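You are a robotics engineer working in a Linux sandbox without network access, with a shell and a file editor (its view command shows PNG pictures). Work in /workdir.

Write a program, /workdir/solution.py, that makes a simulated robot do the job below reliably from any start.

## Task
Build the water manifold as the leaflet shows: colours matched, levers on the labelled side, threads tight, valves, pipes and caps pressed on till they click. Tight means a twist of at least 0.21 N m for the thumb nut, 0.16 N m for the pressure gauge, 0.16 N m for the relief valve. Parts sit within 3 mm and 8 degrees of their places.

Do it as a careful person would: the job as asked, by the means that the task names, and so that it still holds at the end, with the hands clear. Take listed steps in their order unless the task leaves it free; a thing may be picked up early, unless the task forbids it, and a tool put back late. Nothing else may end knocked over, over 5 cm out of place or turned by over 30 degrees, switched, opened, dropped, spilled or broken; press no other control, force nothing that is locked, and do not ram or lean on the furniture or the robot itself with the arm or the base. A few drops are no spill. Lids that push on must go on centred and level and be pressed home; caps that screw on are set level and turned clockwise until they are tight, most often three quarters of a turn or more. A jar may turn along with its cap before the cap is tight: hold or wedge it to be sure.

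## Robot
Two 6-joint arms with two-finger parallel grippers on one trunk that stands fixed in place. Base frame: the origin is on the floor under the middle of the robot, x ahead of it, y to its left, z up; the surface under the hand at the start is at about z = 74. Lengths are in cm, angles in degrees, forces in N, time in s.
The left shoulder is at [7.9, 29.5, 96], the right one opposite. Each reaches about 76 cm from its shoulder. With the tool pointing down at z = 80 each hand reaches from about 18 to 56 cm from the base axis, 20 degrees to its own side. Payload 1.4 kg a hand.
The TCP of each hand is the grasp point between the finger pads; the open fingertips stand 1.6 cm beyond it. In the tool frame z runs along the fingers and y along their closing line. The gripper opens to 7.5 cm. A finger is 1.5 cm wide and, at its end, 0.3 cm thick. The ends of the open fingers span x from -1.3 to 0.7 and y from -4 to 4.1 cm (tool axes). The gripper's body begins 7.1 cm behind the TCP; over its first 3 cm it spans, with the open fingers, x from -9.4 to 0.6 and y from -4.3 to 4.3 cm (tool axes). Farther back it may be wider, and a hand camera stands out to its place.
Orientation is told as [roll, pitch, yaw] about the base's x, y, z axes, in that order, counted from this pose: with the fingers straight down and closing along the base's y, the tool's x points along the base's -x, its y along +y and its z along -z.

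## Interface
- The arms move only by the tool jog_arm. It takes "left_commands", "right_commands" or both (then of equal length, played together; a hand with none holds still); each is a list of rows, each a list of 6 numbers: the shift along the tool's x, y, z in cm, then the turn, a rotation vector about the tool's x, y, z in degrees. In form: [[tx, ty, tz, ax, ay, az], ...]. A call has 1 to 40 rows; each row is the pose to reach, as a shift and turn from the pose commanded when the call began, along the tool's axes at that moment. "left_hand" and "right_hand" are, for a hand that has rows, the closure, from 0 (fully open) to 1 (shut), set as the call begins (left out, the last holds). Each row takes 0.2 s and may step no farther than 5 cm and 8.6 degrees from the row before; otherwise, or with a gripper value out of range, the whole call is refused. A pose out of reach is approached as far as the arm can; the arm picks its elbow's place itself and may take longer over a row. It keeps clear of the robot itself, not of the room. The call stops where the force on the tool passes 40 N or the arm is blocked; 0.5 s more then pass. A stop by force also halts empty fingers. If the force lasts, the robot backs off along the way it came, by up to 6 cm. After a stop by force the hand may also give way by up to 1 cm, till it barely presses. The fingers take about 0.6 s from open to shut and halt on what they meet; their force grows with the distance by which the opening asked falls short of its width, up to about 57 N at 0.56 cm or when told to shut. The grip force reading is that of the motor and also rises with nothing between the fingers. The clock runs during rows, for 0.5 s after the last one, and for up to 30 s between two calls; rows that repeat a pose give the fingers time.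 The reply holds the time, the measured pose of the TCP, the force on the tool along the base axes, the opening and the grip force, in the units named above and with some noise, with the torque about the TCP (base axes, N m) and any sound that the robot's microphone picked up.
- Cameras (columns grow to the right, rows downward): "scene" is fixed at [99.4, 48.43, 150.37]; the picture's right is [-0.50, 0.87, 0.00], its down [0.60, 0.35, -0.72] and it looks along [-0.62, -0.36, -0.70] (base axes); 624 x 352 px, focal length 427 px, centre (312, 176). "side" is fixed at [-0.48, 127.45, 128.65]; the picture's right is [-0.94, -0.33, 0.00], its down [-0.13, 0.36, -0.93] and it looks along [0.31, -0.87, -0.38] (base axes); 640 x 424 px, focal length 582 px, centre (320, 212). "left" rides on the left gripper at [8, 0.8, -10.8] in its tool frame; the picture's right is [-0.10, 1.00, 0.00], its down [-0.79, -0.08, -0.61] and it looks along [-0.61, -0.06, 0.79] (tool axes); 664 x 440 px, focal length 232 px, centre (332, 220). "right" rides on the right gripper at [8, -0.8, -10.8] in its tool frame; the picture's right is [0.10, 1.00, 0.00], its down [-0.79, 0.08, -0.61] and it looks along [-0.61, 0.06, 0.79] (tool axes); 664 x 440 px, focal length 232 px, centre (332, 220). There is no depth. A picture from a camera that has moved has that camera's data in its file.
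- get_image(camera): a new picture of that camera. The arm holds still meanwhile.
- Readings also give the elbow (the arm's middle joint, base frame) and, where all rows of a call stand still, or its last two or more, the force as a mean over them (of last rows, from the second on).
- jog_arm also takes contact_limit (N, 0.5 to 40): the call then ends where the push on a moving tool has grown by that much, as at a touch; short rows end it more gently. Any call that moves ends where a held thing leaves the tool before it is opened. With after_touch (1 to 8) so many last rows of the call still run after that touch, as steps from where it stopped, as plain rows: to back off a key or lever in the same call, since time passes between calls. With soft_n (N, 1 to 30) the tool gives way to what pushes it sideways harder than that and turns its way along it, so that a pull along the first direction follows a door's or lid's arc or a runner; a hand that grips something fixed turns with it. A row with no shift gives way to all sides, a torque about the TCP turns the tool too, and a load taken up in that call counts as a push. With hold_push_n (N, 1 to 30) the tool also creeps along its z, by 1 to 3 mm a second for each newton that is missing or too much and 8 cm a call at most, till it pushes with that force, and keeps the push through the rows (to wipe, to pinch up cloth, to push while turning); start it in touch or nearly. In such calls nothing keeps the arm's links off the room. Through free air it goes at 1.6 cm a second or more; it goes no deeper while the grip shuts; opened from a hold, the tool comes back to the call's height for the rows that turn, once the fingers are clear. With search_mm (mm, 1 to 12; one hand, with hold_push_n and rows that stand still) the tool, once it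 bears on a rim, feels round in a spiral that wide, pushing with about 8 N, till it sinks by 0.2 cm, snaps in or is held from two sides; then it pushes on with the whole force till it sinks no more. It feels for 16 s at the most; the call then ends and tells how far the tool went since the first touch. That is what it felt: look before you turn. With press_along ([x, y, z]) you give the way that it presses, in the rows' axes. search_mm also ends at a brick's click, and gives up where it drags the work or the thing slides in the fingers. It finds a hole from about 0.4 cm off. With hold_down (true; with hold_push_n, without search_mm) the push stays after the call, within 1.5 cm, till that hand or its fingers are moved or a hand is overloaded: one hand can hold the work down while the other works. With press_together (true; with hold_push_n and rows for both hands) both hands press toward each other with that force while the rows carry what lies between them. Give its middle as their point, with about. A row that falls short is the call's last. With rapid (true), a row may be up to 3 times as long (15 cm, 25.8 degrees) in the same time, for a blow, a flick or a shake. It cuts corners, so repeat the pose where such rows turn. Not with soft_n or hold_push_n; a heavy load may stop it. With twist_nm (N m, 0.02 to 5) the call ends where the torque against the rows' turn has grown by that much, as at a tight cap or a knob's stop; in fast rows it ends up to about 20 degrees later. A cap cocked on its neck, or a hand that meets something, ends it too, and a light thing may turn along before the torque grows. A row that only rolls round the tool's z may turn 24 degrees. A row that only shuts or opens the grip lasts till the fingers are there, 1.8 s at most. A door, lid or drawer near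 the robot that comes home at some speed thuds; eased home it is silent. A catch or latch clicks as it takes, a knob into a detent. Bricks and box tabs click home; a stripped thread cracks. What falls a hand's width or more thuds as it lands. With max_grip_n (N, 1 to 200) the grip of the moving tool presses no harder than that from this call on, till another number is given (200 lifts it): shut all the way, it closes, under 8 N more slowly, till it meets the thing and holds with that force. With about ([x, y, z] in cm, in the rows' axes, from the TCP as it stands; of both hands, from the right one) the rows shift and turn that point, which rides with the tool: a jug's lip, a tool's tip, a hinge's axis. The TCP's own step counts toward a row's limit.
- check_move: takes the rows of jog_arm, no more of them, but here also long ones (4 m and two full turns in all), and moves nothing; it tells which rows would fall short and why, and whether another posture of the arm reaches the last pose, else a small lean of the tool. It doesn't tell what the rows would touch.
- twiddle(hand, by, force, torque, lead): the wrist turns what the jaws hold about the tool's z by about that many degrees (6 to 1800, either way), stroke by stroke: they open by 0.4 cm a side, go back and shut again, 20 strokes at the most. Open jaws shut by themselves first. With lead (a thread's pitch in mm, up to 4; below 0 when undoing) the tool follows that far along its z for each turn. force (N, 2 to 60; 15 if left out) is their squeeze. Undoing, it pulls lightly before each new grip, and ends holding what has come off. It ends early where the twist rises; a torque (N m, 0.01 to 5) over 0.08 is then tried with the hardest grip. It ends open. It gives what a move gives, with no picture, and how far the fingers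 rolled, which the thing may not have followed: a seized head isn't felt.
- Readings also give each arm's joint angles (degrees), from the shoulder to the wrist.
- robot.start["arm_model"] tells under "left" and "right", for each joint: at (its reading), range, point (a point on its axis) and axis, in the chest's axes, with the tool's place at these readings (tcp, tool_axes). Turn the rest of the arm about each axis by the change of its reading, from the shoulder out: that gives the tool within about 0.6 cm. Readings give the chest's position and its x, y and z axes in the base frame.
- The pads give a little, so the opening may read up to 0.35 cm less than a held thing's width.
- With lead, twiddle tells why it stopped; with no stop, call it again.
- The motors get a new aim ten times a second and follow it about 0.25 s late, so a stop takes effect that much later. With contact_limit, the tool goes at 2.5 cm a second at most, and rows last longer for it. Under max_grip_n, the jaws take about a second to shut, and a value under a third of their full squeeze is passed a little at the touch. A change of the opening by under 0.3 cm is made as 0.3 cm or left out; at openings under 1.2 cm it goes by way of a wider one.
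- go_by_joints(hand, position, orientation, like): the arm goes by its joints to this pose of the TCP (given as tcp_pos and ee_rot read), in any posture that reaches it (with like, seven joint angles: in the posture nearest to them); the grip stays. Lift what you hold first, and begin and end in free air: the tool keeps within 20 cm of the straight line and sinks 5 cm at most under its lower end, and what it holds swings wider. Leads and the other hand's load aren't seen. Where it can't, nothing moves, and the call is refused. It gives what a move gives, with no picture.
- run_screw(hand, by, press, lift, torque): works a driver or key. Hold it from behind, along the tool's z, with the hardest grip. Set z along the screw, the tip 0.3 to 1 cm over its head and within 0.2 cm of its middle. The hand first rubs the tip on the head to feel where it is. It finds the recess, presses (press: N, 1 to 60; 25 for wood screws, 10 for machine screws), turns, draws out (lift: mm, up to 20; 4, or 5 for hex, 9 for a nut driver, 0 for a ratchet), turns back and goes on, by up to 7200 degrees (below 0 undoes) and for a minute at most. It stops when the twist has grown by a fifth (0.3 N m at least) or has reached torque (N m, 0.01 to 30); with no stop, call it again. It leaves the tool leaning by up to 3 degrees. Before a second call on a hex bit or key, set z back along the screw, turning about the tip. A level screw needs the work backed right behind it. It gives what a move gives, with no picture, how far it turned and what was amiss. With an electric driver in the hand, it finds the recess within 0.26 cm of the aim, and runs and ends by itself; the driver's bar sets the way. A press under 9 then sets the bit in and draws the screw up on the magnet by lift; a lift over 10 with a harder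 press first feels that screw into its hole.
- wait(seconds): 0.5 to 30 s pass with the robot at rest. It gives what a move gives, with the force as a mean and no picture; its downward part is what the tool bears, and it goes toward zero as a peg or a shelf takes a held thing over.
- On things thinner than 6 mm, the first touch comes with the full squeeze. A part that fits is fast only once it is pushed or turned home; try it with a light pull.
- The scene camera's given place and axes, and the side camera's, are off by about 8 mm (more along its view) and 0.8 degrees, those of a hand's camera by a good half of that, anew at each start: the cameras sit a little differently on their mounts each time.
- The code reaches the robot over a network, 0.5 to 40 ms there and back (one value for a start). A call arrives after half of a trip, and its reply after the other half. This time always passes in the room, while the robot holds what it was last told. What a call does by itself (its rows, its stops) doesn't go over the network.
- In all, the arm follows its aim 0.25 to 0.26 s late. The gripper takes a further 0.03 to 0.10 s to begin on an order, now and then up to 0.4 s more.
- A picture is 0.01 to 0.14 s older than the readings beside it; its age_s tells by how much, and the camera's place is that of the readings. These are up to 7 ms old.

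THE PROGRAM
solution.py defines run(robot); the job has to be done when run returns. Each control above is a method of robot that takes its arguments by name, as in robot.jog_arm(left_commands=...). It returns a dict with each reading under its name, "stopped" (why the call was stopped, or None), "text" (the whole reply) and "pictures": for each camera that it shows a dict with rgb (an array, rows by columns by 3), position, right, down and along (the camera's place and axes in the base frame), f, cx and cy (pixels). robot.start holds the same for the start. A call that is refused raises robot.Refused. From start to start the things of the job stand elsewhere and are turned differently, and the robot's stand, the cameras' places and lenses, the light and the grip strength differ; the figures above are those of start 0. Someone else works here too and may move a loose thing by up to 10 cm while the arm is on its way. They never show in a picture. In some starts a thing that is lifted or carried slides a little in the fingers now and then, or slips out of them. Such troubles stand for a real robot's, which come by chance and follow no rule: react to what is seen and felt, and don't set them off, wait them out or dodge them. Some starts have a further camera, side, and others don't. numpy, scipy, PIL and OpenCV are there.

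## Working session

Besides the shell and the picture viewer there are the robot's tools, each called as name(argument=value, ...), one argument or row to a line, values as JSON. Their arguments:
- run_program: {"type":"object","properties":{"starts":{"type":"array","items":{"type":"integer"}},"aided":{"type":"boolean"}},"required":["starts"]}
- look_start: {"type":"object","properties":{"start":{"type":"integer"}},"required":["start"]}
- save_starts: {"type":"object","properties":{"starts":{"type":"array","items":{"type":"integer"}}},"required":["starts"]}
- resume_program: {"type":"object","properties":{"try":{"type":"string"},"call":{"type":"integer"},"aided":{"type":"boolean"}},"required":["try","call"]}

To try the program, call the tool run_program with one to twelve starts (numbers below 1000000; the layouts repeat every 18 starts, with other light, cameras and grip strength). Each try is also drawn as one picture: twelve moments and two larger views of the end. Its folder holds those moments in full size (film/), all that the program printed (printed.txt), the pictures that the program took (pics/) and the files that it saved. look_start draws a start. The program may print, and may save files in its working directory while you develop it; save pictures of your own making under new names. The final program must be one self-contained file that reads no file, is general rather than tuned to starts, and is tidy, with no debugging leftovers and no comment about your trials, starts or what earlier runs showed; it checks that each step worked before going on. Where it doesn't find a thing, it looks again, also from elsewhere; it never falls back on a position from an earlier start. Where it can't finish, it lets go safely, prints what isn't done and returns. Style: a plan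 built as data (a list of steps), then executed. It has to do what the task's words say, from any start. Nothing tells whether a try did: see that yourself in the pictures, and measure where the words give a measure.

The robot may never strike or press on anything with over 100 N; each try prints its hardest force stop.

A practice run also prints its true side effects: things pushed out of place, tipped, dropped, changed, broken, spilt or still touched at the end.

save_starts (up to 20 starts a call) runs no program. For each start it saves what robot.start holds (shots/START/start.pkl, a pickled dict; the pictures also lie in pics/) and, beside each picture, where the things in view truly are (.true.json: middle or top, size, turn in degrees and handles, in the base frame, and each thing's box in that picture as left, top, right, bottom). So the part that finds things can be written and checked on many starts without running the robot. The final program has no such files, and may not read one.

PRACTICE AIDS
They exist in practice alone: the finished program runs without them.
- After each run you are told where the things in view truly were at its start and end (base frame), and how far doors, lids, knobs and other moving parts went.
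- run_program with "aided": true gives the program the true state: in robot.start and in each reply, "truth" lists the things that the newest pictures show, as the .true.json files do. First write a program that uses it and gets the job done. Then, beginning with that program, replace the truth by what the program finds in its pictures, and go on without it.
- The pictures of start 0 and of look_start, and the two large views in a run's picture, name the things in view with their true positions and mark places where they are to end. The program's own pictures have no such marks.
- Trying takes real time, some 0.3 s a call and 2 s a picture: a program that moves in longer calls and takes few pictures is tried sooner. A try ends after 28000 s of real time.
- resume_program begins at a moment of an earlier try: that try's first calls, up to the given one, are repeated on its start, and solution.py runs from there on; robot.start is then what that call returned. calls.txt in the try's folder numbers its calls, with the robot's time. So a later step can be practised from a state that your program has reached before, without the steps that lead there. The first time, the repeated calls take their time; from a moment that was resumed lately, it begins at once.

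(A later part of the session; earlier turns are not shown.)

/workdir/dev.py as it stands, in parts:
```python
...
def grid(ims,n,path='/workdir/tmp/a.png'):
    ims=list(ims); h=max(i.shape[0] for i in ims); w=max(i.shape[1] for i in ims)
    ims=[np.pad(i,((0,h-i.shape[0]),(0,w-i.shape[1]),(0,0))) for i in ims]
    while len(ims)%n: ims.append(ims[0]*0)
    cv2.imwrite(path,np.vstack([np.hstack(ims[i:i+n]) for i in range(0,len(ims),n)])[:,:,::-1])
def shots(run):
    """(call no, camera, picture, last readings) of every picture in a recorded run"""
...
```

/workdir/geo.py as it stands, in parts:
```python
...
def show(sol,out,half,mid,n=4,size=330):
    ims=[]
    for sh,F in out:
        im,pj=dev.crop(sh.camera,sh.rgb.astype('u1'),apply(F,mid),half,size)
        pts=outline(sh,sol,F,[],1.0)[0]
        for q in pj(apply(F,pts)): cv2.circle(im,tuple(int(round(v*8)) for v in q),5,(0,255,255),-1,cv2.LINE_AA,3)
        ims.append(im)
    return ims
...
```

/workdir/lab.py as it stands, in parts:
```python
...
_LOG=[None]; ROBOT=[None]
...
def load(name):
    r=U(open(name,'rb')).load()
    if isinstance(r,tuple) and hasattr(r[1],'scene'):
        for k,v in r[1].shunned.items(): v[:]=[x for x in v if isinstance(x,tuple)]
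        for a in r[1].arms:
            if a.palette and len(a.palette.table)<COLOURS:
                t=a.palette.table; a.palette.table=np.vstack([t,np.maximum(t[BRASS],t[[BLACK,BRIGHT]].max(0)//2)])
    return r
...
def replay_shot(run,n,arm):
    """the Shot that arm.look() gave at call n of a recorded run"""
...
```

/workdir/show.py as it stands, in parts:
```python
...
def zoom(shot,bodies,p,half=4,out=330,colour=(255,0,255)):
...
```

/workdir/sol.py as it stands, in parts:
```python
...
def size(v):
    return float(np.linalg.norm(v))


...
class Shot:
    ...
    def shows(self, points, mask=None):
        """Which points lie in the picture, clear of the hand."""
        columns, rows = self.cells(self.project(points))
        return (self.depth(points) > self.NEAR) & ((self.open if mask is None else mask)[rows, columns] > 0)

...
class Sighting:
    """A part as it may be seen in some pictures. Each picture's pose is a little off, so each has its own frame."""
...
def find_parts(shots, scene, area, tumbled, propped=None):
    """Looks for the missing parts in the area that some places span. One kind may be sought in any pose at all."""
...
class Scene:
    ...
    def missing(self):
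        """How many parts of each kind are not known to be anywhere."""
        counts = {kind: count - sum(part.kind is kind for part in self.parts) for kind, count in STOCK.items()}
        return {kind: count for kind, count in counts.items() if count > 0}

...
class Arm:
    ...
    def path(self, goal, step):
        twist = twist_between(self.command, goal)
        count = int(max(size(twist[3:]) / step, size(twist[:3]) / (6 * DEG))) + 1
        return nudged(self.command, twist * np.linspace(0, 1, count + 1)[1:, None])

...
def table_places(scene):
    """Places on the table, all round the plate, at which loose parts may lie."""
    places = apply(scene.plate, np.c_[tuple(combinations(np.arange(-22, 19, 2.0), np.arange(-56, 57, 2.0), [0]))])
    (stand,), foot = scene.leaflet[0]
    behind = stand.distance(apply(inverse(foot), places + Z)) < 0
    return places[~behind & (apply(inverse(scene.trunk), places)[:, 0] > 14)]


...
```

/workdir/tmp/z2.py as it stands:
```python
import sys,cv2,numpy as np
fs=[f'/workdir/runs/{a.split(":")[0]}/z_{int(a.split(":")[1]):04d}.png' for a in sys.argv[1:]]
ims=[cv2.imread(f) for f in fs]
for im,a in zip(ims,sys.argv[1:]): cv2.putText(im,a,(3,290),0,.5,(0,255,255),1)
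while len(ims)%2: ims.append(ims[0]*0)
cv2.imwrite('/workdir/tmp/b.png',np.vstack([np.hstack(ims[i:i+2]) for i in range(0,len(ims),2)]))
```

```bash
cd /workdir; W=190 ./lg 033_start106 258 270 "cat"; cat > tmp/s3.py <<'E'
import sys; sys.path.insert(0,'tmp')
from lab import *
import lab,dev,show,cv2
run='/workdir/runs/033_start105'; job=load(run+'/ck_1530.pkl')[1]; lab._LOG[0]=sys.stdout
p=np.array([27.3,-6.3,77.4]); ims=[]
for m,cam,pic,l in dev.shots(run):
    if 1530<m<1668:
        sh,T=replay_shot(run,m,job.arms[cam=='right'])
        if sh.shows(p[None])[0] and size(sh.origin-p)<40:
            t=[t for t in T or [] if t['name']=='red pipe']
            im=show.zoom(sh,[],p,7,300); cv2.putText(im,f'{m} {size(sh.origin-p):.0f}',(5,14),0,.5,(0,255,255),1); ims.append(im); print(m,[(x['centre'],x['tilt']) for x in t])
dev.grid(ims[:8],4)
E
./py tmp/s3.py; ./py tmp/z2.py 033_start106:234 033_start106:262 033_start106:263 033_start106:266
```

```text
[258] sink [-2.52 -0.04 0.18 -0. -0.11 1.7 ] push 1.06 F[3. -1. 0.] T(-1.1 0.0 4.0 t3 y-90)
[263] inspect [151, 224, 205] 886 [-0.29 -0.07 0.43 0.01 0.1 0.7 ] T(-1.1 0.1 3.0 t5 y-89)
[266] inspect [182, 204, 177] 1094 [-0.14 -0.13 0.08 -0. 0.12 0.62] T(-1.1 0.1 3.0 t5 y-89)
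[266] TROUBLE bar the manifold bar is not on its place 
[266] checkpoint == bar sim 341.2
1536 [([27.3, -6.3, 77.4], 180)]
1545 [([27.3, -6.3, 77.4], 180)]
1548 [([27.3, -6.3, 77.4], 180)]
1560 [([27.3, -6.3, 77.4], 180)]
1572 [([27.3, -6.3, 77.4], 180)]
1584 [([27.3, -6.3, 77.4], 180)]
1596 [([27.3, -6.3, 77.4], 180)]
1605 [([27.3, -6.3, 77.4], 180)]
1608 [([27.3, -6.3, 77.4], 180)]
1617 [([27.3, -6.3, 77.4], 180)]
1626 [([27.3, -6.3, 77.4], 180)]
1644 [([27.3, -6.3, 77.4], 180)]
1656 [([27.3, -6.3, 77.4], 180)][ WARN:0@0.017] global loadsave.cpp:275 findDecoder imread_('/workdir/runs/033_start106/z_0262.png'): can't open/read file: check file path/integrity
Traceback (most recent call last):
  File "/workdir/tmp/z2.py", line 6, in <module>
    cv2.imwrite('/workdir/tmp/b.png',np.vstack([np.hstack(ims[i:i+2]) for i in range(0,len(ims),2)]))
                                                ~~~~~~~~~^^^^^^^^^^^^
ValueError: all the input arrays must have same number of dimensions, but the array at index 0 has 3 dimension(s) and the array at index 1 has 1 dimension(s)
```

```bash
cd /workdir; ./py tmp/z2.py 033_start106:234 033_start106:263 033_start106:266 033_start106:213; ./py - <<'E'
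import cv2,numpy as np
a=cv2.imread('tmp/a.png'); b=cv2.imread('tmp/b.png'); cv2.imwrite('tmp/c.png',np.vstack([a,b]))
E
```

```text
(no output)
```

View /workdir/tmp/c.png

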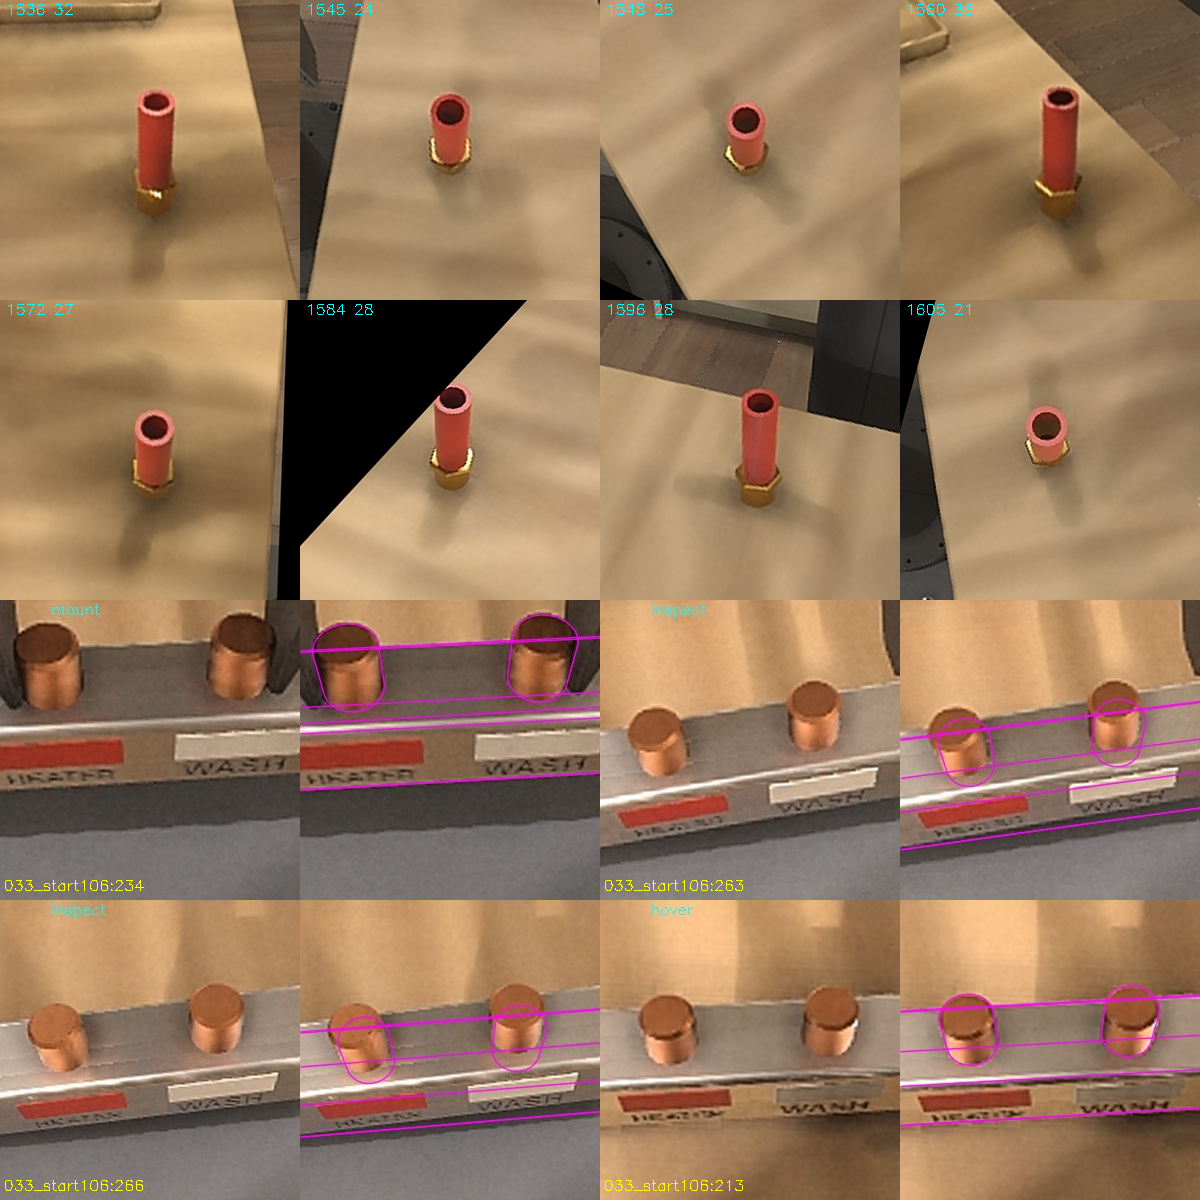

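```bash
cd /workdir; for f in runs/02[6-9]_*/dbg.txt runs/03*/dbg.txt; do grep -q "DROP" $f || { n=$(grep -c "slipped\|fingers lost" $f); [ $n -gt 0 ] && echo $f $(grep "TROUBLE.*\(slipped\|fingers lost\)" $f | sed 's/.* the \(.*\) slipped.*/\1;/; s/.*fingers lost the \(.*\)/LOST \1;/'); }; done | sed 's/runs.//; s/.dbg.txt//'; ls -d runs/02[6-9]_* runs/03* | wc -l; for s in 110 112; do echo; grep -E "TROUBLE|DROP|PUT|examined|TIME" runs/033_start$s/dbg.txt | grep -v slipped | sed 's/TROUBLE drop [0-9]* /T /' | cut -c1-135; done
```

```text
028_start44 green lever valve;
028_start46 LOST pressure gauge ;
028_start48 thumb nut; green lever valve;
028_start49 thumb nut; LOST thumb nut ;
030_start63 green lever valve;
031_start73 LOST relief valve ;
031_start75 relief valve;
031_start86 blue lever valve;
032_start104 red lever valve;
032_start90 red lever valve; green lever valve;
032_start97 green pipe;
033_start105 red lever valve; blue pipe; red pipe;
033_start109 relief valve; red lever valve; green lever valve; green pipe;
033_start116 red lever valve; green lever valve; red pipe;
69

[136]  DROP blue lever valve [36.1  44.13 77.99] tilt 64
[164]   examined blue lever valve [37.31 46.52 76.54] tilt 89 propped 0.77 TRUE [38.3, 48.4, 76.1] tilt 90
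[179]  DROP blue lever valve [36.71 43.18 78.97] tilt 92
[207]   examined blue lever valve [38.38 44.62 75.76] tilt 88 propped 0.72 TRUE [39.4, 46.4, 75.8] tilt 90
[296]  PUT TRUE [42.6, -3.6, 77.4] tilt 0
[313]  DROP red pipe [ 40.94 -37.84  78.43] tilt 87
[344]   examined red pipe [ 39.73 -42.49  74.89] tilt 88  0.74 TRUE [37.3, -41.2, 74.9] tilt 87
[359]  DROP red pipe [ 39.66 -35.6   78.54] tilt 74
[387]   examined red pipe [ 42.27 -40.97  75.05] tilt 88  0.8 TRUE [40.0, -39.7, 74.9] tilt 88
[420]  PUT TRUE [48.1, -3.2, 78.3] tilt 0
[438]  DROP relief valve [ 33.06 -32.35  78.39] tilt 85
[466]   examined relief valve [ 31.37 -28.78  75.66] tilt 84  0.81 
[487]  DROP relief valve [ 40.01 -14.06  78.37] tilt 80
[513]   examined relief valve [ 36.63 -11.11  76.22] tilt 106 propped 0.58 
[546] T relief valve the relief valve is not where it was 
[577]   examined relief valve [36.44  2.71 75.12] tilt 84  0.62 
[581] T relief valve the relief valve is not where it was 
[613]   examined relief valve [36.42  2.68 75.02] tilt 83  0.73 
[616] T relief valve the relief valve is not where it was 
[647]   examined relief valve [36.02  2.89 75.1 ] tilt 84  0.68 
[816]  PUT 
[839]  DROP red lever valve [47.11 35.14 78.6 ] tilt 60
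[867]   examined red lever valve [44.83 37.57 75.65] tilt 90  0.7 TRUE [45.3, 38.8, 75.5] tilt 90
[882]  DROP red lever valve [46.7  34.52 78.65] tilt 91
[910]   examined red lever valve [45.33 36.02 75.69] tilt 90  0.81 TRUE [45.6, 37.4, 75.5] tilt 90
[999]  PUT TRUE [47.4, 0.7, 77.4] tilt 0
[1016]  DROP thumb nut [39.   34.11 77.62] tilt 14
[1044]   examined thumb nut [39.59 33.61 75.53] tilt 46  0.63 TRUE [40.4, 35.2, 75.5] tilt 53
[1062]  DROP thumb nut [33.86 27.28 78.06] tilt 32
[1093]   examined thumb nut [33.48 25.65 75.43] tilt 90  0.79 TRUE [34.2, 27.5, 75.3] tilt 90
[1107] T thumb nut the fingers do not get down to the thumb nut 
[1118]   examined thumb nut [34.04 25.25 75.11] tilt 84  0.58 TRUE [34.2, 27.5, 75.3] tilt 90
[1133] T thumb nut the fingers do not get down to the thumb nut 
[1144]   examined thumb nut [33.69 25.67 75.16] tilt 91  0.91 TRUE [34.2, 27.5, 75.3] tilt 90
[1188]   examined thumb nut [35.22 16.42 74.98] tilt 46  0.79 TRUE [35.6, 18.2, 75.1] tilt 47
[1221]  PUT TRUE [43.3, 4.8, 75.7] tilt 0
[1242]  DROP blue pipe [ 47.82 -22.26  78.04] tilt 31
[1270]   examined blue pipe [ 57.61 -20.14  75.94] tilt 72 propped 0.87 TRUE [56.3, -19.4, 75.7] tilt 73
[1292]  DROP blue pipe [ 58.21 -22.76  77.85] tilt 71
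[1323]   examined blue pipe [ 54.61 -23.47  76.28] tilt 107 propped 0.91 TRUE [53.1, -22.7, 76.1] tilt 103
[1385]  PUT TRUE [47.7, 4.6, 78.3] tilt 0
[1404]  DROP white lever valve [54.69 38.98 78.81] tilt 88
[1435]   examined white lever valve [51.41 40.31 76.23] tilt 103 propped 0.77 TRUE [52.2, 41.0, 76.0] tilt 105
[1454]  DROP white lever valve [54.41 39.85 80.28] tilt 116
[1479]   examined white lever valve [51.56 41.13 76.35] tilt 107 propped 0.83 TRUE [52.6, 41.5, 76.1] tilt 107
[1553]   examined white lever valve [33.55  3.97 75.11] tilt 90  0.62 TRUE [33.0, 5.2, 75.1] tilt 90
[1621] T white lever valve no hand can get at the white lever valve 
[1652]   examined white lever valve [33.63  3.66 75.2 ] tilt 90  0.81 TRUE [33.0, 5.2, 75.1] tilt 90
[1664] T white lever valve the fingers do not get down to the white lever valve 
[1675]   examined white lever valve [33.87  4.08 75.2 ] tilt 90  0.75 TRUE [33.0, 5.2, 75.1] tilt 90
[1739] TIME UP

[221]   examined white lever valve [46.06 24.81 75.14] tilt 90  0.58 TRUE [46.4, 23.9, 75.0] tilt 90
[224] T white lever valve the white lever valve looks different from near 
[240]  DROP white lever valve [35.64 25.11 79.16] tilt 91
[265]   examined white lever valve [36.2  22.45 76.56] tilt 90 propped 0.84 TRUE [36.4, 22.6, 76.1] tilt 90
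[284]  DROP white lever valve [37.8  20.48 79.46] tilt 91
[309]   examined white lever valve [36.54 22.66 76.63] tilt 89 propped 0.73 TRUE [36.7, 22.0, 76.1] tilt 90
[373]  PUT TRUE [32.8, -13.5, 77.4] tilt 0
[392]  DROP test cap [ 29.01 -22.27  77.52] tilt 0
[420]   examined test cap [ 28.8  -22.24  76.44] tilt 1  0.92 TRUE [24.9, -21.3, 76.5] tilt 0
[435]  DROP test cap [ 34.75 -21.79  77.58] tilt 1
[463]   examined test cap [ 34.87 -26.14  75.84] tilt 180  0.95 TRUE [30.5, -25.8, 75.5] tilt 180
[501]   examined test cap [ 27.14 -10.41  75.26] tilt 90  0.88 TRUE [24.4, -9.4, 75.4] tilt 90
[542]   examined test cap [26.86  6.88 75.43] tilt 90  0.9 TRUE [25.8, 8.0, 75.4] tilt 90
[582]   examined test cap [ 27.04 -10.56  75.02] tilt 0  0.97 TRUE [24.3, -9.5, 75.1] tilt 0
[617]  PUT TRUE [37.6, -13.7, 76.0] tilt 0
[660]   examined pressure gauge [ 25.23 -34.61  76.33] tilt 60  0.64 
[660] T pressure gauge no hand can get at the pressure gauge 
[681]   examined pressure gauge [ 25.25 -34.65  76.26] tilt 60  0.71 
[681] T pressure gauge no hand can get at the pressure gauge 
[705]   examined pressure gauge [ 25.23 -34.54  76.34] tilt 63  0.67 
[705] T pressure gauge no hand can get at the pressure gauge 
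[726]   examined pressure gauge [ 25.21 -34.54  76.31] tilt 63  0.62 
[726] T pressure gauge no hand can get at the pressure gauge 
[750]   examined pressure gauge [ 25.25 -34.61  76.3 ] tilt 60  0.7 
[750] T pressure gauge no hand can get at the pressure gauge 
[771]   examined pressure gauge [ 25.23 -34.64  76.29] tilt 60  0.63 
[771] T pressure gauge no hand can get at the pressure gauge 
[804]  DROP green lever valve [37.44 33.4  78.23] tilt 60
[832]   examined green lever valve [34.56 36.3  75.7 ] tilt 90  0.79 TRUE [36.6, 36.0, 75.5] tilt 90
[848]  DROP green lever valve [38.63 33.36 78.29] tilt 87
[876]   examined green lever valve [35.98 31.68 75.63] tilt 90  0.81 TRUE [37.3, 31.4, 75.5] tilt 90
[985]  PUT TRUE [37.3, -9.3, 77.4] tilt 0
[999]  DROP white pipe [ 38.09 -21.    77.7 ] tilt 1
[1027]   examined white pipe [ 33.99 -18.65  75.64] tilt 101 propped 0.78 TRUE [30.4, -18.4, 75.6] tilt 102
[1036] T white pipe the white pipe had to be pushed into the open first 
[1059]   examined white pipe [ 33.92 -19.7   74.82] tilt 88  0.75 TRUE [30.0, -19.4, 74.9] tilt 87
[1068] T white pipe the white pipe had to be pushed into the open first 
[1091]   examined white pipe [ 30.43 -19.89  74.97] tilt 88  0.77 TRUE [26.7, -19.1, 74.9] tilt 87
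[1100] T white pipe the white pipe had to be pushed into the open first 
[1123]   examined white pipe [ 33.22 -19.7   74.96] tilt 88  0.74 TRUE [29.5, -19.4, 74.9] tilt 87
[1136] T white pipe the white pipe had to be pushed into the open first 
[1159]   examined white pipe [ 30.11 -19.91  74.94] tilt 88  0.73 TRUE [26.4, -19.1, 74.9] tilt 87
[1170] T white pipe the white pipe had to be pushed into the open first 
[1196]   examined white pipe [ 30.19 -19.33  74.94] tilt 88  0.71 TRUE [26.5, -18.5, 74.9] tilt 87
[1196] T white pipe no hand can get at the white pipe 
[1225]  DROP spacer sleeve [21.1  23.85 77.36] tilt 0
[1256]   examined spacer sleeve [22.89 23.09 75.5 ] tilt 90  0.91 TRUE [23.6, 24.5, 75.4] tilt 90
[1276]  DROP spacer sleeve [28.43 19.4  78.62] tilt 75
[1304]   examined spacer sleeve [34.61 28.33 75.44] tilt 90  0.84 TRUE [36.0, 28.5, 75.4] tilt 90
[1313] T spacer sleeve the spacer sleeve had to be pushed into the open first 
[1336]   examined spacer sleeve [32.8  27.38 75.44] tilt 90  0.9 TRUE [34.1, 27.7, 75.4] tilt 90
[1376]   examined spacer sleeve [25.67  6.93 75.09] tilt 90  0.87 TRUE [24.6, 8.2, 75.0] tilt 90
[1420]   examined spacer sleeve [ 27.14 -10.87  75.08] tilt 0  0.99 TRUE [24.4, -9.8, 75.1] tilt 0
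[1457]  PUT TRUE [37.7, -5.1, 76.0] tilt 0
[1471]  DROP test cap [ 40.01 -20.61  78.64] tilt 44
[1499]   examined test cap [ 38.98 -18.87  75.49] tilt 136 propped 0.55 TRUE [35.4, -19.0, 75.5] tilt 147
[1510] T test cap the test cap is not where it was 
[1532]   examined test cap [ 38.9  -18.93  75.49] tilt 150 propped 0.42 TRUE [35.4, -19.0, 75.5] tilt 147
[1559]  DROP test cap [ 34.22 -20.84  79.89] tilt 148
[1585]   examined test cap [ 34.41 -19.87  75.37] tilt 137 propped 0.5 TRUE [30.8, -19.5, 75.5] tilt 128
[1635]   examined test cap [27.01  6.28 75.4 ] tilt 90  0.89 TRUE [25.9, 7.4, 75.4] tilt 90
[1673]   examined test cap [ 27.28 -10.41  75.02] tilt 0  0.98 TRUE [24.5, -9.4, 75.1] tilt 0
[1677] TIME UP
```

```bash
cd /workdir; cat > tmp/s4.py <<'E'
import glob,re,numpy as np
for f in sorted(glob.glob('runs/03[123]_*/dbg.txt')):
    t=open(f).read()
    m=re.search(r'== bar sim.*?(?=checkpoint)',t,re.S)
    if not m: continue
    L=m[0].split('\n'); st=[l for l in L if ' step ' in l]; sk=[l for l in L if ' sink ' in l]; ins=[l for l in L if 'inspect' in l]
    if not sk: continue
    v=np.array(re.search(r'sink \[(.*?)\]',sk[-1])[1].split(),float); w=np.array(re.findall(r'\[(.*?)\]',st[-1])[-2 if 'F[' in st[-1] else -1].split(),float)
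    print(f[5:17],len(st),'steps; last step tilt %.1f h %.2f high %.2f;'%(w[0],w[5],w[5]+abs(w[0])*.265),'end tilt %.2f yaw %.2f h %.2f high %.2f'%(v[0],v[2],v[5],v[5]+abs(v[0])*.265),re.findall(r'inspect (\[.*?\] \d+)',ins[-1])[0] if ins else '',re.findall(r'carry.* (\w w.*)',m[0])[-1])
E
./py tmp/s4.py
```

```text
031_start73/ 7 steps; last step tilt 0.3 h 1.88 high 1.97; end tilt 1.04 yaw 0.06 h 0.23 high 0.51 [623, 631, 70] 870 r w5.97 0>0
031_start75/ 6 steps; last step tilt 0.3 h 1.80 high 1.88; end tilt 0.39 yaw -0.18 h -0.05 high 0.05 [558, 558, 68] 918 r w5.97 0>0
031_start77/ 7 steps; last step tilt 0.0 h 1.88 high 1.88; end tilt -0.19 yaw -0.21 h 0.03 high 0.08 [619, 617, 91] 931 l w5.97 0>0
031_start78/ 7 steps; last step tilt -0.1 h 1.89 high 1.91; end tilt -0.40 yaw 0.02 h 0.16 high 0.27 [663, 666, 105] 916 l w5.97 -5>-5
031_start79/ 8 steps; last step tilt -0.2 h 1.61 high 1.67; end tilt -0.59 yaw 0.08 h 0.14 high 0.30 [628, 594, 73] 921 l w5.97 -15>-15
031_start81/ 7 steps; last step tilt 0.2 h 1.88 high 1.92; end tilt 0.55 yaw 0.01 h 0.15 high 0.30 [662, 667, 80] 888 r w5.97 0>0
031_start82/ 7 steps; last step tilt 0.5 h 1.75 high 1.88; end tilt 0.58 yaw -0.03 h 0.06 high 0.21 [563, 560, 77] 940 r w5.97 0>0
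031_start83/ 7 steps; last step tilt 0.0 h 1.58 high 1.59; end tilt -0.82 yaw 0.13 h 0.23 high 0.45 [710, 638, 98] 991 l w5.97 -15>-15
031_start84/ 6 steps; last step tilt 0.0 h 1.80 high 1.80; end tilt -0.11 yaw 0.08 h -0.01 high 0.02 [636, 638, 78] 933 l w5.97 0>0
031_start86/ 6 steps; last step tilt -0.2 h 1.84 high 1.89; end tilt -0.87 yaw 0.24 h 0.30 high 0.53 [599, 584, 75] 950 l w5.97 -15>-15
031_start87/ 15 steps; last step tilt 0.1 h 1.80 high 1.84; end tilt 1.03 yaw -0.29 h 0.37 high 0.64 [682, 683, 80] 905 r w5.97 -15>-15
031_start89/ 7 steps; last step tilt -0.3 h 1.72 high 1.79; end tilt -0.55 yaw -0.09 h 0.13 high 0.28 [700, 700, 89] 923 l w5.97 -5>-5
032_start103 13 steps; last step tilt -0.2 h 1.76 high 1.82; end tilt 0.80 yaw -0.13 h 0.35 high 0.56 [733, 711, 79] 963 r w5.97 -15>-15
032_start104 6 steps; last step tilt -0.3 h 1.56 high 1.63; end tilt -0.23 yaw 0.22 h 0.04 high 0.10 [634, 121, 78] 1002 l w5.97 -15>-15
032_start90/ 14 steps; last step tilt -0.2 h 1.62 high 1.67; end tilt -0.48 yaw 0.29 h 0.17 high 0.30 [759, 155, 101] 982 l w5.97 -15>-15
032_start91/ 8 steps; last step tilt 0.2 h 1.67 high 1.71; end tilt 0.68 yaw -0.04 h 0.14 high 0.32 [649, 665, 90] 883 r w5.97 0>0
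032_start93/ 7 steps; last step tilt 0.2 h 1.88 high 1.93; end tilt 0.48 yaw -0.02 h 0.09 high 0.22 [661, 663, 73] 897 r w5.97 0>0
032_start94/ 7 steps; last step tilt 0.7 h 1.86 high 2.03; end tilt 1.28 yaw -0.03 h 0.38 high 0.72 [665, 661, 84] 905 r w5.97 -5>-5
032_start96/ 8 steps; last step tilt 0.0 h 1.67 high 1.68; end tilt -0.29 yaw 0.15 h 0.21 high 0.29 [676, 686, 87] 897 l w5.97 -10>-10
032_start97/ 7 steps; last step tilt -0.1 h 1.82 high 1.85; end tilt -0.42 yaw 0.18 h 0.18 high 0.29 [690, 699, 89] 928 l w5.97 -15>-15
032_start98/ 11 steps; last step tilt 0.9 h 1.80 high 2.04; end tilt 1.00 yaw 0.04 h 0.31 high 0.57 [620, 619, 98] 873 r w5.97 0>0
033_start105 12 steps; last step tilt 0.5 h 1.87 high 1.99; end tilt 1.31 yaw -0.28 h 0.34 high 0.69 [764, 771, 98] 971 r w5.97 -15>-15
033_start106 16 steps; last step tilt -2.4 h 1.79 high 2.43; end tilt -2.52 yaw 0.18 h 1.70 high 2.37 [182, 204, 177] 1094 l w5.97 -5>-5
033_start107 7 steps; last step tilt 0.1 h 1.70 high 1.73; end tilt 0.58 yaw -0.07 h 0.15 high 0.30 [654, 669, 92] 931 r w5.97 -5>-5
033_start108 15 steps; last step tilt -0.3 h 1.67 high 1.75; end tilt -0.78 yaw 0.27 h 0.27 high 0.48 [772, 768, 95] 993 l w5.97 -15>-15
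033_start109 8 steps; last step tilt -0.1 h 1.48 high 1.50; end tilt 0.35 yaw -0.04 h 0.04 high 0.13 [628, 637, 77] 885 r w5.97 0>0
033_start111 7 steps; last step tilt 0.0 h 1.72 high 1.73; end tilt 0.41 yaw 0.10 h 0.05 high 0.16 [522, 517, 93] 862 r w5.97 0>0
033_start115 6 steps; last step tilt 0.0 h 1.70 high 1.71; end tilt -0.26 yaw 0.06 h 0.07 high 0.14 [757, 764, 91] 999 l w5.97 -15>-15
033_start116 6 steps; last step tilt -0.3 h 1.90 high 1.99; end tilt -0.71 yaw -0.03 h 0.19 high 0.38 [645, 650, 109] 899 l w5.97 -5>-5
033_start117 7 steps; last step tilt 0.4 h 1.69 high 1.80; end tilt 0.39 yaw -0.03 h -0.03 high 0.07 [587, 537, 80] 862 r w5.97 0>0
033_start119 11 steps; last step tilt 0.2 h 1.73 high 1.78; end tilt -0.74 yaw -0.00 h 0.23 high 0.43 [672, 677, 77] 881 l w5.97 -15>-15
```

```bash
cd /workdir; for s in 107 108 109 115 119 105; do grep TROUBLE runs/033_start$s/dbg.txt | grep -v "slipped\|no red" | sed "s/^/$s /" | cut -c1-130; done; n=$(grep "not home yet" runs/033_start109/dbg.txt | head -1 | sed 's/^\[\([0-9]*\)\].*/\1/'); W=200 ./lg 033_start109 $((n-22)) $((n+45)) "grep -v -E 'step|sink|track|held|mount'"; n=$(grep "not home yet" runs/033_start108/dbg.txt | head -1 | sed 's/^\[\([0-9]*\)\].*/\1/'); W=200 ./lg 033_start108 $((n-20)) $((n+35)) "grep -v -E 'step|track|held|mount'"
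```

```text
107 [580] TROUBLE thumb nut at the far end the thumb nut is not where it was 
107 [1014] TROUBLE valve 1 the fingers do not get down to the blue lever valve 
107 [1042] TROUBLE valve 1 the fingers do not get down to the blue lever valve 
107 [1093] TROUBLE valve 1 the blue lever valve looks different from near 
107 [1364] TROUBLE valve 4 the green lever valve is not where it was 
108 [1429] TROUBLE pipe 1 the blue pipe is not home yet 
109 [539] TROUBLE thumb nut at the inlet end the thumb nut is not home yet 
115 [269] TROUBLE thumb nut at the inlet end the thumb nut is not where it was 
119 [992] TROUBLE valve 2 the red lever valve is not where it was 
105 [780] TROUBLE relief valve the fingers do not get down to the relief valve 
[517] !! left stopped in row 4 (left hand): the torque grew by the amount asked [3.6 -0.3 0.6]
[517] stroke 2602 [-0.06 0.6 0. -0.03 0.12 -0.02] [0.15 0.06 -0.26] 2.68 F[4. -0. 1.] -4 T(0.0 15.2 3.5 t0 y-81)
[533] tighten [0.11 0.14 0.12 0.17 0.19 0.05 0.01 -0.08 -0.13 0.26 0.3 0.26 0.26 0.25] friction 0.08 [1.09 0.81 3.92 -0.06 0.34 -0.08] T(0.0 15.2 3.5 t0 y-84)
[539] inspect [56, 54, 32] 69 [0.07 -0.38 -0. -0.02 0.02 0.02] T(0.0 15.2 3.5 t0 y-85)
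[539] TROUBLE thumb nut at the inlet end the thumb nut is not home yet 
[539] checkpoint == thumb nut at the inlet end sim 774.9
[539] carry thumb nut [34.83 12.59 78.24] 1.0 l w2.72 -20>-20
[542] track thumb nut 0.68 0.87 60 [-0.03 0.01 0. -0.07 0.01 -0.01]
[542] track thumb nut 0.68 0.84 58 [-0.02 0.02 0. -0.08 0.02 -0. ]
[547] track thumb nut 0.75 0.85 120 [-0.03 0.03 0. 0.02 0. 0.01]
[547] track thumb nut 0.75 0.84 119 [-0.03 0.03 0. 0.02 -0.01 0.01]
[551] down [-0.14 -0.08 0.04 0.05 0.04 0.07] open 5.41 F[-1. -0. 0.]
[552] shut 2.52 2.72 [-0.11 0.04 0.22 -0.02 0.06 0.01]
[553] squared [0.22 0.03 0.05 0. 0.04 -0.02] [-0.21 -0.07 -0.23] T(0.0 15.2 3.5 t0 y-85)
[554] sink [0.15 -0.03 0.14 -0.01 -0.01 -0.1 ] push 0.5 F[-2. 2. 8.] T(0.0 15.2 3.5 t0 y-84)
[555] sink [0.15 -0.03 0.15 -0. -0.01 -0.12] push 0.58 F[-2. 1. 10.] T(0.0 15.2 3.5 t0 y-84)
[556] screw from 10 to 50 opening 4.22 height 0.0
[561] tighten [0.29 0.51 0.44] friction 0.08 [-0.04 0.22 4.22 -0.02 0.03 0.03] T(-0.1 15.2 3.5 t0 y-87)
[566] inspect [68, 29, 13] 71 [-0.39 -0.02 0. -0.02 -0. 0.01] T(-0.1 15.2 3.5 t0 y-87)
[566] checkpoint == thumb nut at the far end sim 805.8
[566] carry thumb nut [28.48 38.21 75.2 ] 1.0 l w2.72 -20>-20
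[569] track thumb nut 0.99 0.97 65 [-0.03 0.01 0. -0.03 0.14 -0.16]
[569] track thumb nut 0.99 0.97 65 [-0.03 0.02 0. -0.03 0.14 -0.16]
[576] track thumb nut 0.95 0.83 122 [0.02 0.01 0. 0.06 -0.03 -0.02]
[576] track thumb nut 0.95 0.84 124 [0.02 0.01 0. 0.06 -0.03 -0.02]
[578] down [-0.06 0.37 -0.03 -0.07 0.01 -0.03] open 5.41 F[-0. 2. 3.]
[579] shut 2.58 2.72 [0.05 -0.09 0.03 0.03 0.09 0.01]
[583] held 48 0.94 [-0.03 0.07 -0.1 0.04 0.01 -0.02] | other 49 [-0.01 0.56 0.03 0.08 0.01 -0.08] 2.58
[1417] step [0. 0.] [0.16 0.02 -0.14 0.01 0.03 2.24] push -0.36 F[0. 1. 1.] T(0.2 7.0 11.4 t5 y-72)
[1418] step [0. 0.] [0.16 0.02 -0.17 -0.04 -0.05 1.83] push -0.11 F[-0. 1. 1.] T(0.1 6.9 11.0 t5 y-72)
[1419] step [0. 0.] [0.16 0.02 -0.2 0.01 -0.01 1.59] push 0.06 F[0. -1. 1.] T(0.2 7.0 10.7 t5 y-72)
[1420] step [0. 0.] [0.16 0.02 -0.09 0.01 0.02 1.38] push 0.15 F[-3. -3. 1.] T(0.2 7.0 10.5 t5 y-72)
[1421] step [0. 0.] [0.27 -0.02 -0.12 -0.04 0.01 0.91] push 0.08 F[0. 0. 1.] T(0.2 7.0 10.0 t5 y-72)
[1422] sink [0.45 -0.13 -0.11 -0.03 0.03 0.41] push 0.29 F[-0. 1. 0.] T(0.2 7.0 9.5 t4 y-71)
[1423] sink [0.76 -0.38 -0.13 0.03 0.09 0.32] push 0.71 F[1. 1. 2.] T(0.2 7.0 9.5 t4 y-71)
[1424] sink [1. -0.57 -0.25 0.08 0.15 0.33] push 0.81 F[1. 0. 2.] T(0.2 7.0 9.5 t5 y-71)
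[1424] is in? [1. -0.57 -0.25 0.08 0.15 0.33]
[1424] most push 11
[1429] inspect [78, 92, 65] 127 [0.5 0.28 -0. 0.01 -0.03 0.2 ] T(0.1 6.8 9.5 t0 y-72)
[1429] TROUBLE pipe 1 the blue pipe is not home yet 
[1429] checkpoint == pipe 1 sim 2063.8
[1429] carry blue pipe [45.38 12.28 86.9 ] 1.0 l w1.8 -14>-15
[1433] track blue pipe 0.7 0.74 58 [0. 0. -0. 0.11 0.02 -0.01]
[1433] track blue pipe 0.69 0.72 57 [-0. -0. -0. 0.14 0.01 -0.04]
[1438] track blue pipe 0.65 0.72 123 [0.04 -0.03 -0. -0.03 0.01 0.05]
[1438] track blue pipe 0.66 0.72 123 [0.04 -0.03 -0. -0.01 -0. 0.03]
[1447] down [-0.1 -0.15 -0.17 -0.01 -0.1 0. ] open 4.86 F[0. 1. 0.]
[1448] shut 1.85 1.8 [0.02 0.12 -0.05 -0.1 -0.05 -0.13]
[1449] squared [0.01 -0.1 0.51 0.02 -0.02 0.01] [0.02 0.04 -0.01] T(0.0 6.9 9.5 t1 y-92)
[1450] sink [-0.27 -0.74 0.58 0.09 -0.01 0.13] push 0.7 F[5. -4. 7.] T(0.0 6.9 9.5 t2 y-92)
[1451] sink [-0.23 -0.65 0.59 0.09 -0.01 0.09] push 0.69 F[-2. 1. 4.] T(0.0 6.9 9.5 t2 y-92)
[1451] most push 42
[1452] press 6 [-0.09 -0.07 0.76 0.13 0.01 0.17] trim [0.11 0.32 -0.05] F[-0. 0. 5.] [-0.01 -0.02 -0.02] None T(0.1 6.9 9.5 t1 y-92)
[1453] press 8 [0.06 0.3 0.67 0.13 -0.01 0.17] trim [0.14 0.31 -0.13] F[-4. 2. 6.] [0.05 0.01 -0.01] None T(0.1 6.9 9.5 t1 y-92)
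[1454] press 10 [0.08 0.09 0.69 0.16 -0.02 0.22] trim [0.09 0.12 -0.15] F[5. -3. 12.] [0. 0.04 -0.01] None T(0.1 6.9 9.5 t1 y-92)
[1455] press 13 [0.04 -0.01 0.59 0.12 -0.09 0.24] trim [0.04 0.06 -0.17] F[4. -2. 13.] [0.07 0.08 -0.01] None T(0.1 6.9 9.5 t1 y-92)
[1456] press 16 [-0.12 -0.15 0.66 0.18 -0.06 0.23] trim [0.01 0.05 -0.15] F[1. -2. 16.] [0. 0.04 -0.01] None T(0.1 6.9 9.5 t1 y-92)
[1457] press 18 [-0.13 -0.15 0.66 0.18 -0.04 0.22] trim [0.07 0.12 -0.16] F[-4. 2. 16.] [0. -0.07 0.01] None T(0.1 6.9 9.5 t1 y-92)
[1458] press 20 [-0.06 0.04 0.56 0.15 -0.07 0.15] trim [0.13 0.18 -0.17] F[-4. 1. 20.] [0.08 -0.11 -0.01] None heard: snap T(0.0 6.9 9.4 t1 y-92)
[1459] press 22 [0.04 0.24 0.56 0.06 -0.12 0.08] trim [0.14 0.13 -0.13] F[-0. -0. 22.] [0.07 0. -0.06] None T(0.0 6.9 9.4 t1 y-92)
[1460] press 12 [0.01 0.15 0.67 0.09 -0.03 0.11] trim [0.1 -0.01 -0.09] F[-2. 0. 12.] [0.06 -0.01 0.01] None T(0.0 6.9 9.4 t1 y-92)
[1461] press 5 [0.04 -0. 0.69 0.05 0.03 0.05] trim [0.08 -0.08 -0.12] F[-2. 0. 6.] [0.11 0.05 0. ] None T(0.0 6.9 9.4 t1 y-92)
[1462] press 0 [-0. 0.12 0.77 0.04 0.09 0.05] trim [0.05 -0.07 -0.15] F[-4. 1. 1.] [0.11 -0.05 0.03] None T(0.0 6.9 9.4 t1 y-92)
```

```bash
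cd /workdir; W=220 ./lg 033_start109 290 533 "grep -E 'carry|screw|stroke|tighten|regrip|shut|down'" | tail -32; grep -h "tighten" runs/033_start1{05,07,08,11,15,16,17,19}/dbg.txt | sed 's/ T(.*y/ y/; s/friction/f/' | cut -c1-150 | head -50
```

```text
[378] stroke 2045 [-0.04 0.29 0.42 -0.32 -0. -0.04] [-0.07 -0.37 0.11] 2.52 F[-8. 2. 0.] None T(0.0 15.2 3.6 t0 y-115)
[380] stroke 2095 [0.13 0.05 0.23 -0.27 0.07 -0.15] [-0.08 0.07 0.06] 2.52 F[-2. 0. -0.] None T(0.0 15.2 3.6 t0 y-160)
[382] stroke 2145 [-0.12 0.35 0.72 -0.23 0.11 -0.06] [0.01 -0.36 0.12] 2.52 F[-8. 0. 1.] None T(0.0 15.2 3.6 t0 y156)
[384] stroke 2195 [-0.27 0.35 0.35 -0.28 0.08 -0.07] [0.05 -0.23 0.05] 2.52 F[-6. 0. -0.] None T(0.0 15.2 3.6 t0 y110)
[386] stroke 2245 [0.02 0.01 0.77 -0.31 0.05 -0.04] [0.02 0.06 0.01] 2.52 F[-4. -1. -1.] None T(0.0 15.2 3.5 t0 y66)
[388] stroke 2295 [-0. 0.15 0.75 -0.34 0.01 -0.04] [0. 0.25 0.05] 2.52 F[-3. -0. 1.] None T(0.0 15.2 3.5 t0 y21)
[390] stroke 2345 [-0. 0.15 0.75 -0.33 0.01 -0.05] [0.04 0.04 0.07] 2.52 F[-4. 1. -0.] None T(0.0 15.2 3.5 t0 y-24)
[392] stroke 2395 [0.19 0.24 0.58 -0.32 0.03 -0.06] [-0.14 -0.32 0.11] 2.52 F[-6. 1. 0.] None T(0.0 15.2 3.5 t0 y-69)
[394] !! left stopped in row 6 (left hand): the torque grew by the amount asked [3.1 -0.3 0.4]
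[394] stroke 2412 [0.43 0.34 -0. -0.13 0. 0.01] [0.05 0.29 -0.19] 2.52 F[3. -0. 0.] 12 T(0.0 15.2 3.5 t0 y-81)
[410] tighten [0.13 0.15 0.15 0.11 0.13 0.11 0.05 0.05 -0.14 0.15 0.18 0.38 0.28 0.3 ] friction 0.08 [1.08 0.72 3.13 -0.1 0.31 -0.15] T(0.0 15.2 3.5 t0 y-85)
[412] !! left stopped in row 5 (left hand): the torque grew by the amount asked [3. 1. 1.4]
[412] stroke 2439 [0.03 0.47 0. -0.11 0.16 -0.07] [0.26 0.02 -0.33] 2.64 F[3. 1. 1.] -3 T(0.0 15.2 3.5 t0 y-80)
[427] tighten [0.16 0.09 0.02 0.09 -0.02 -0.12 0.1 0.13 0.12 0.14 0.22 0.27 0.28] friction 0.08 [0.97 0.84 3.94 -0.12 0.36 -0.09] T(0.0 15.2 3.5 t0 y-85)
[429] !! left stopped in row 4 (left hand): the torque grew by the amount asked [2.9 1. 1.1]
[429] stroke 2467 [-0.08 0.68 0. -0.08 0.08 -0.02] [0.22 0.01 -0.33] 2.68 F[3. 1. 1.] -4 T(0.0 15.2 3.5 t0 y-81)
[445] tighten [0.4 0.16 0.17 0.19 0.09 0.15 0.08 -0.08 -0.12 0.21 0.27 0.23 0.25 0.35] friction 0.08 [1.01 0.92 4.04 -0.11 0.38 -0.04] T(0.0 15.2 3.5 t0 y-85)
[447] !! left stopped in row 4 (left hand): the torque grew by the amount asked [3. 0.3 0.6]
[447] stroke 2494 [-0.03 0.57 0. -0.11 0.11 0.01] [0.11 0.14 -0.21] 2.68 F[3. 0. 1.] -4 T(0.0 15.2 3.5 t0 y-83)
[463] tighten [0.36 0.23 0.29 0.18 0.23 0.15 0.1 0.02 -0.04 -0.13 0.12 0.18 0.24 0.29] friction 0.08 [0.94 0.65 3.7 -0.1 0.37 -0.08] T(0.0 15.2 3.5 t0 y-85)
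[465] !! left stopped in row 4 (left hand): the torque grew by the amount asked [4. -2. -0.1]
[465] stroke 2522 [-0.19 0.68 0. -0.05 0.18 -0.03] [0.13 -0.07 -0.14] 2.66 F[4. -2. -0.] -4 T(-0.1 15.2 3.5 t0 y-81)
[480] tighten [0.17 0.22 0.06 0.13 0.1 0.01 -0.04 -0.1 0.26 0.26 0.2 0.17 0.29] friction 0.08 [1. 0.72 4.2 -0.08 0.35 -0.03] T(0.0 15.2 3.5 t0 y-84)
[482] !! left stopped in row 4 (left hand): the torque grew by the amount asked [3.2 -0.5 -0.1]
[482] stroke 2548 [0.06 0.59 0. -0.08 0.13 0.06] [0.16 0.07 -0.21] 2.66 F[3. -0. -0.] -4 T(-0.1 15.2 3.5 t0 y-80)
[497] tighten [0.14 0.25 0.13 0.02 0.04 -0.02 -0.11 0.03 0.21 0.29 0.24 0.23 0.28] friction 0.08 [0.89 0.85 3.42 -0.03 0.31 -0.03] T(-0.1 15.2 3.5 t0 y-84)
[499] !! left stopped in row 4 (left hand): the torque grew by the amount asked [3.3 0.2 -0.4]
[499] stroke 2574 [-0.05 0.58 0. -0.07 0.15 0. ] [0.19 0.15 -0.25] 2.66 F[3. 0. -0.] -4 T(-0.1 15.2 3.5 t0 y-81)
[515] tighten [0.18 0.15 0.26 0.26 0.14 0.04 0.01 -0.11 0.02 0.23 0.2 0.25 0.26 0.29] friction 0.08 [0.97 0.74 3.97 -0.04 0.36 -0.06] T(-0.1 15.2 3.5 t0 y-85)
[517] !! left stopped in row 4 (left hand): the torque grew by the amount asked [3.6 -0.3 0.6]
[517] stroke 2602 [-0.06 0.6 0. -0.03 0.12 -0.02] [0.15 0.06 -0.26] 2.68 F[4. -0. 1.] -4 T(0.0 15.2 3.5 t0 y-81)
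[533] tighten [0.11 0.14 0.12 0.17 0.19 0.05 0.01 -0.08 -0.13 0.26 0.3 0.26 0.26 0.25] friction 0.08 [1.09 0.81 3.92 -0.06 0.34 -0.08] T(0.0 15.2 3.5 t0 y-84)
[458]     tighten [0.32 0.2  0.3  0.39 0.34 0.39 0.4 ] f 0.08 [ 1.23  0.86  3.63 -0.12  0.13 -0.26] y84)
[671]     tighten [0.29 0.3  0.31 0.36 0.49] f 0.07 [-0.42 -1.78  3.81  0.25 -0.12  0.2 ] y-160)
[762]     tighten [0.24 0.21 0.56 0.84] f 0.11 [ 0.66 -1.72  4.44  0.25  0.19  0.03] 
[891]     tighten [0.25 0.23 0.34 0.32] f 0.05 [-0.55  0.29  2.49 -0.13 -0.35 -0.19] 
[482]     tighten [0.06 0.22 0.23 0.3  0.31 0.38 0.36] f 0.06 [ 0.73  0.57  3.55 -0.08  0.09 -0.21] y159)
[796]     tighten [ 0.22  0.25  0.29  0.41  0.33  0.35  0.31  0.23  0.18  0.21  0.12  0.07  0.06 -0.07  0.03] f 0.09 [ 0.61 -0.42  0.44  0.34  0.3  -0
[803]     tighten [0.34 0.44 0.47] f 0.09 [ 0.03 -1.19  3.97  0.44 -0.01 -0.02] y156)
[870]     tighten [0.17 0.2  0.21 0.18 0.35 0.67] f 0.11 [ 0.49 -0.88  3.82  0.12  0.16  0.07] 
[988]     tighten [0.2  0.23 0.22 0.24 0.26 0.47 0.63] f 0.06 [-0.33 -0.05  4.92 -0.   -0.21  0.07] 
[463]     tighten [0.11 0.18 0.25 0.36 0.28 0.52 0.23 0.33 0.33 0.54 0.38] f 0.07 [0.67 0.74 4.3  0.09 0.17 0.05] y-110)
[657]     tighten [-0.11  0.27  0.3   0.29  0.32  0.34  0.42  0.39] f 0.08 [ 0.03 -0.35  4.4  -0.02  0.15 -0.  ] y173)
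[722]     tighten [0.23 0.26 0.23 0.23 0.26 0.84 1.22] f 0.08 [-0.88 -0.91  4.82  0.2   0.02 -0.02] 
[882]     tighten [0.21 0.15 0.19 0.23 0.2  0.18 0.23 0.23 0.35 0.47] f 0.08499999999999999 [-0.24 -0.01  3.34 -0.14  0.08  0.07] 
[434]     tighten [0.2  0.37 0.36] f 0.09 [-0.09  0.53  4.16 -0.17  0.14 -0.12] y-115)
[624]     tighten [ 0.25  0.4   0.27  0.27  0.32  0.25  0.19  0.24  0.08  0.09 -0.11 -0.03  0.27  0.35] f 0.08 [-0.93 -0.71  3.23  0.2  -0.42 -0.17] y
[642]     tighten [ 0.19  0.24  0.35  0.31  0.22  0.3   0.36  0.23  0.23  0.02  0.06 -0.04 -0.01  0.18] f 0.08 [-0.81 -0.5   2.78  0.15 -0.3  -0.11] y
[651]     tighten [0.25 0.35 0.31 0.4  0.37] f 0.08 [-0.42 -1.08  4.47  0.1  -0.11 -0.1 ] y159)
[762]     tighten [0.21 0.25 0.28 0.22 0.33 0.63] f 0.08 [-0.45  0.24  4.96 -0.02  0.02 -0.04] 
[919]     tighten [0.12 0.22 0.24 0.23 0.29 0.51 0.48] f 0.065 [-0.46  0.48  4.65 -0.04 -0.21 -0.06] 
[424]     tighten [0.25 0.25 0.46 0.53] f 0.08 [ 0.06  0.86  3.4  -0.09  0.06 -0.09] y-34)
[628]     tighten [0.26 0.36 0.42] f 0.09 [-0.27 -0.01  3.8  -0.15  0.09 -0.36] y48)
[702]     tighten [0.18 0.32 0.23 0.23 0.2  0.6  0.84] f 0.08499999999999999 [-0.29 -0.32  4.3   0.04 -0.09  0.09] 
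[782]     tighten [0.28 0.23 0.23 0.25 0.32 0.38] f 0.08 [ 0.34 -0.41  2.59 -0.01  0.25 -0.43] 
[425]     tighten [0.27 0.32 0.32 0.31 0.42 0.37] f 0.07 [0.85 0.15 3.16 0.15 0.1  0.02] y78)
[675]     tighten [-0.04  0.15  0.24  0.49  0.3   0.27  0.38  0.46] f 0.07 [-0.29 -0.63  4.23 -0.13 -0.01  0.02] y-52)
[747]     tighten [0.23 0.18 0.22 0.19 0.28 0.51 0.75] f 0.1 [ 0.5  -0.9   4.61  0.05  0.07  0.05] 
[823]     tighten [0.21 0.19 0.28 0.29 0.24 0.44 0.51] f 0.05 [-0.58  0.02  3.81 -0.07 -0.26  0.03] 
[404]     tighten [0.27 0.31 0.32 0.34 0.51 0.56] f 0.08 [-0.15  0.25  4.34 -0.09  0.05 -0.01] y150)
[583]     tighten [ 0.17  0.21  0.33  0.22  0.25  0.27  0.28  0.17  0.17  0.08  0.11 -0.03 -0.09 -0.09] f 0.08 [-0.03  0.16  1.08 -0.02 -0.09  0.03] y
[593]     tighten [0.18 0.22 0.33 0.32 0.45 0.39] f 0.08 [-0.6  -1.01  4.14  0.06 -0.19 -0.02] y-64)
[678]     tighten [0.22 0.29 0.23 0.24 0.23 0.23 0.49 0.68] f 0.08 [ 0.4  -0.48  5.39  0.1   0.16  0.05] 
[842]     tighten [0.26 0.28 0.19 0.28 0.53 0.68] f 0.07 [-0.82  0.69  4.94 -0.04 -0.25 -0.13] 
[446]     tighten [ 0.22  0.27  0.31  0.29  0.28  0.35  0.2   0.19  0.19  0.04  0.06 -0.04 -0.14  0.13] f 0.08 [ 0.95  0.48  2.34 -0.09  0.29 -0.1 ] y
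[465]     tighten [ 0.43  0.33  0.35  0.39  0.34  0.34  0.29  0.27  0.22  0.15  0.26  0.11  0.06 -0.01 -0.08] f 0.08 [ 0.73  0.32  2.04 -0.05  0.32 -0
[471]     tighten [0.56 0.42] f 0.08 [ 0.15  1.04  4.08 -0.1   0.25  0.02] y-84)
[666]     tighten [0.33 0.3  0.42 0.34 0.42 0.44] f 0.08 [ 0.05 -0.92  3.4   0.24  0.16 -0.03] y21)
[735]     tighten [0.2  0.21 0.17 0.2  0.25 0.51 0.64] f 0.08499999999999999 [-0.32 -0.19  3.96  0.13  0.02 -0.1 ] 
[854]     tighten [0.29 0.24 0.32 0.27 0.22 0.24 0.46 0.39] f 0.065 [ 0.2  -0.22  3.25 -0.02  0.09  0.06] 
```

```bash
cd /workdir; cat > tmp/s5.py <<'E'
import sys; sys.path.insert(0,'tmp')
from lab import *
import lab,dev,show,cv2
run='/workdir/runs/033_start105'; job=load(run+'/ck_1530.pkl')[1]; lab._LOG[0]=sys.stdout
shots=[replay_shot(run,m,job.arms[cam=='right'])[0] for m,cam,pic,l in dev.shots(run) if 1552<m<=1608]
W=Sighting.__init__
def I(s,*a): W(s,*a); print('  cand',s.part.centre,s.part.frame[2,2].round(1),round(s.share,2),round(s.worth,2))
Sighting.__init__=I
print(job.scene.missing().keys() and [k.name for k in job.scene.missing()], len(shots))
find_parts(shots,job.scene,table_places(job.scene),True)
E
./py tmp/s5.py
```

```text
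['red pipe'] 19
  cand [46.01 37.02 77.85] 1.0 -0.19 0.0
  cand [43.41 36.65 77.85] 1.0 -0.23 0.0
  cand [42.51 46.34 74.92] 0.0 -0.44 0.0
  cand [49.25 36.9  77.85] 1.0 -0.02 0.0
  cand [50.69 38.04 77.85] 1.0 -0.07 0.0
  cand [50.48 40.82 77.85] 1.0 -0.31 0.0
  cand [55.52 51.7  74.92] 0.0 -0.26 0.0
  cand [54.99 50.33 74.92] 0.0 -0.37 0.0
  cand [56.6  54.41 74.92] 0.0 -0.47 0.0
```

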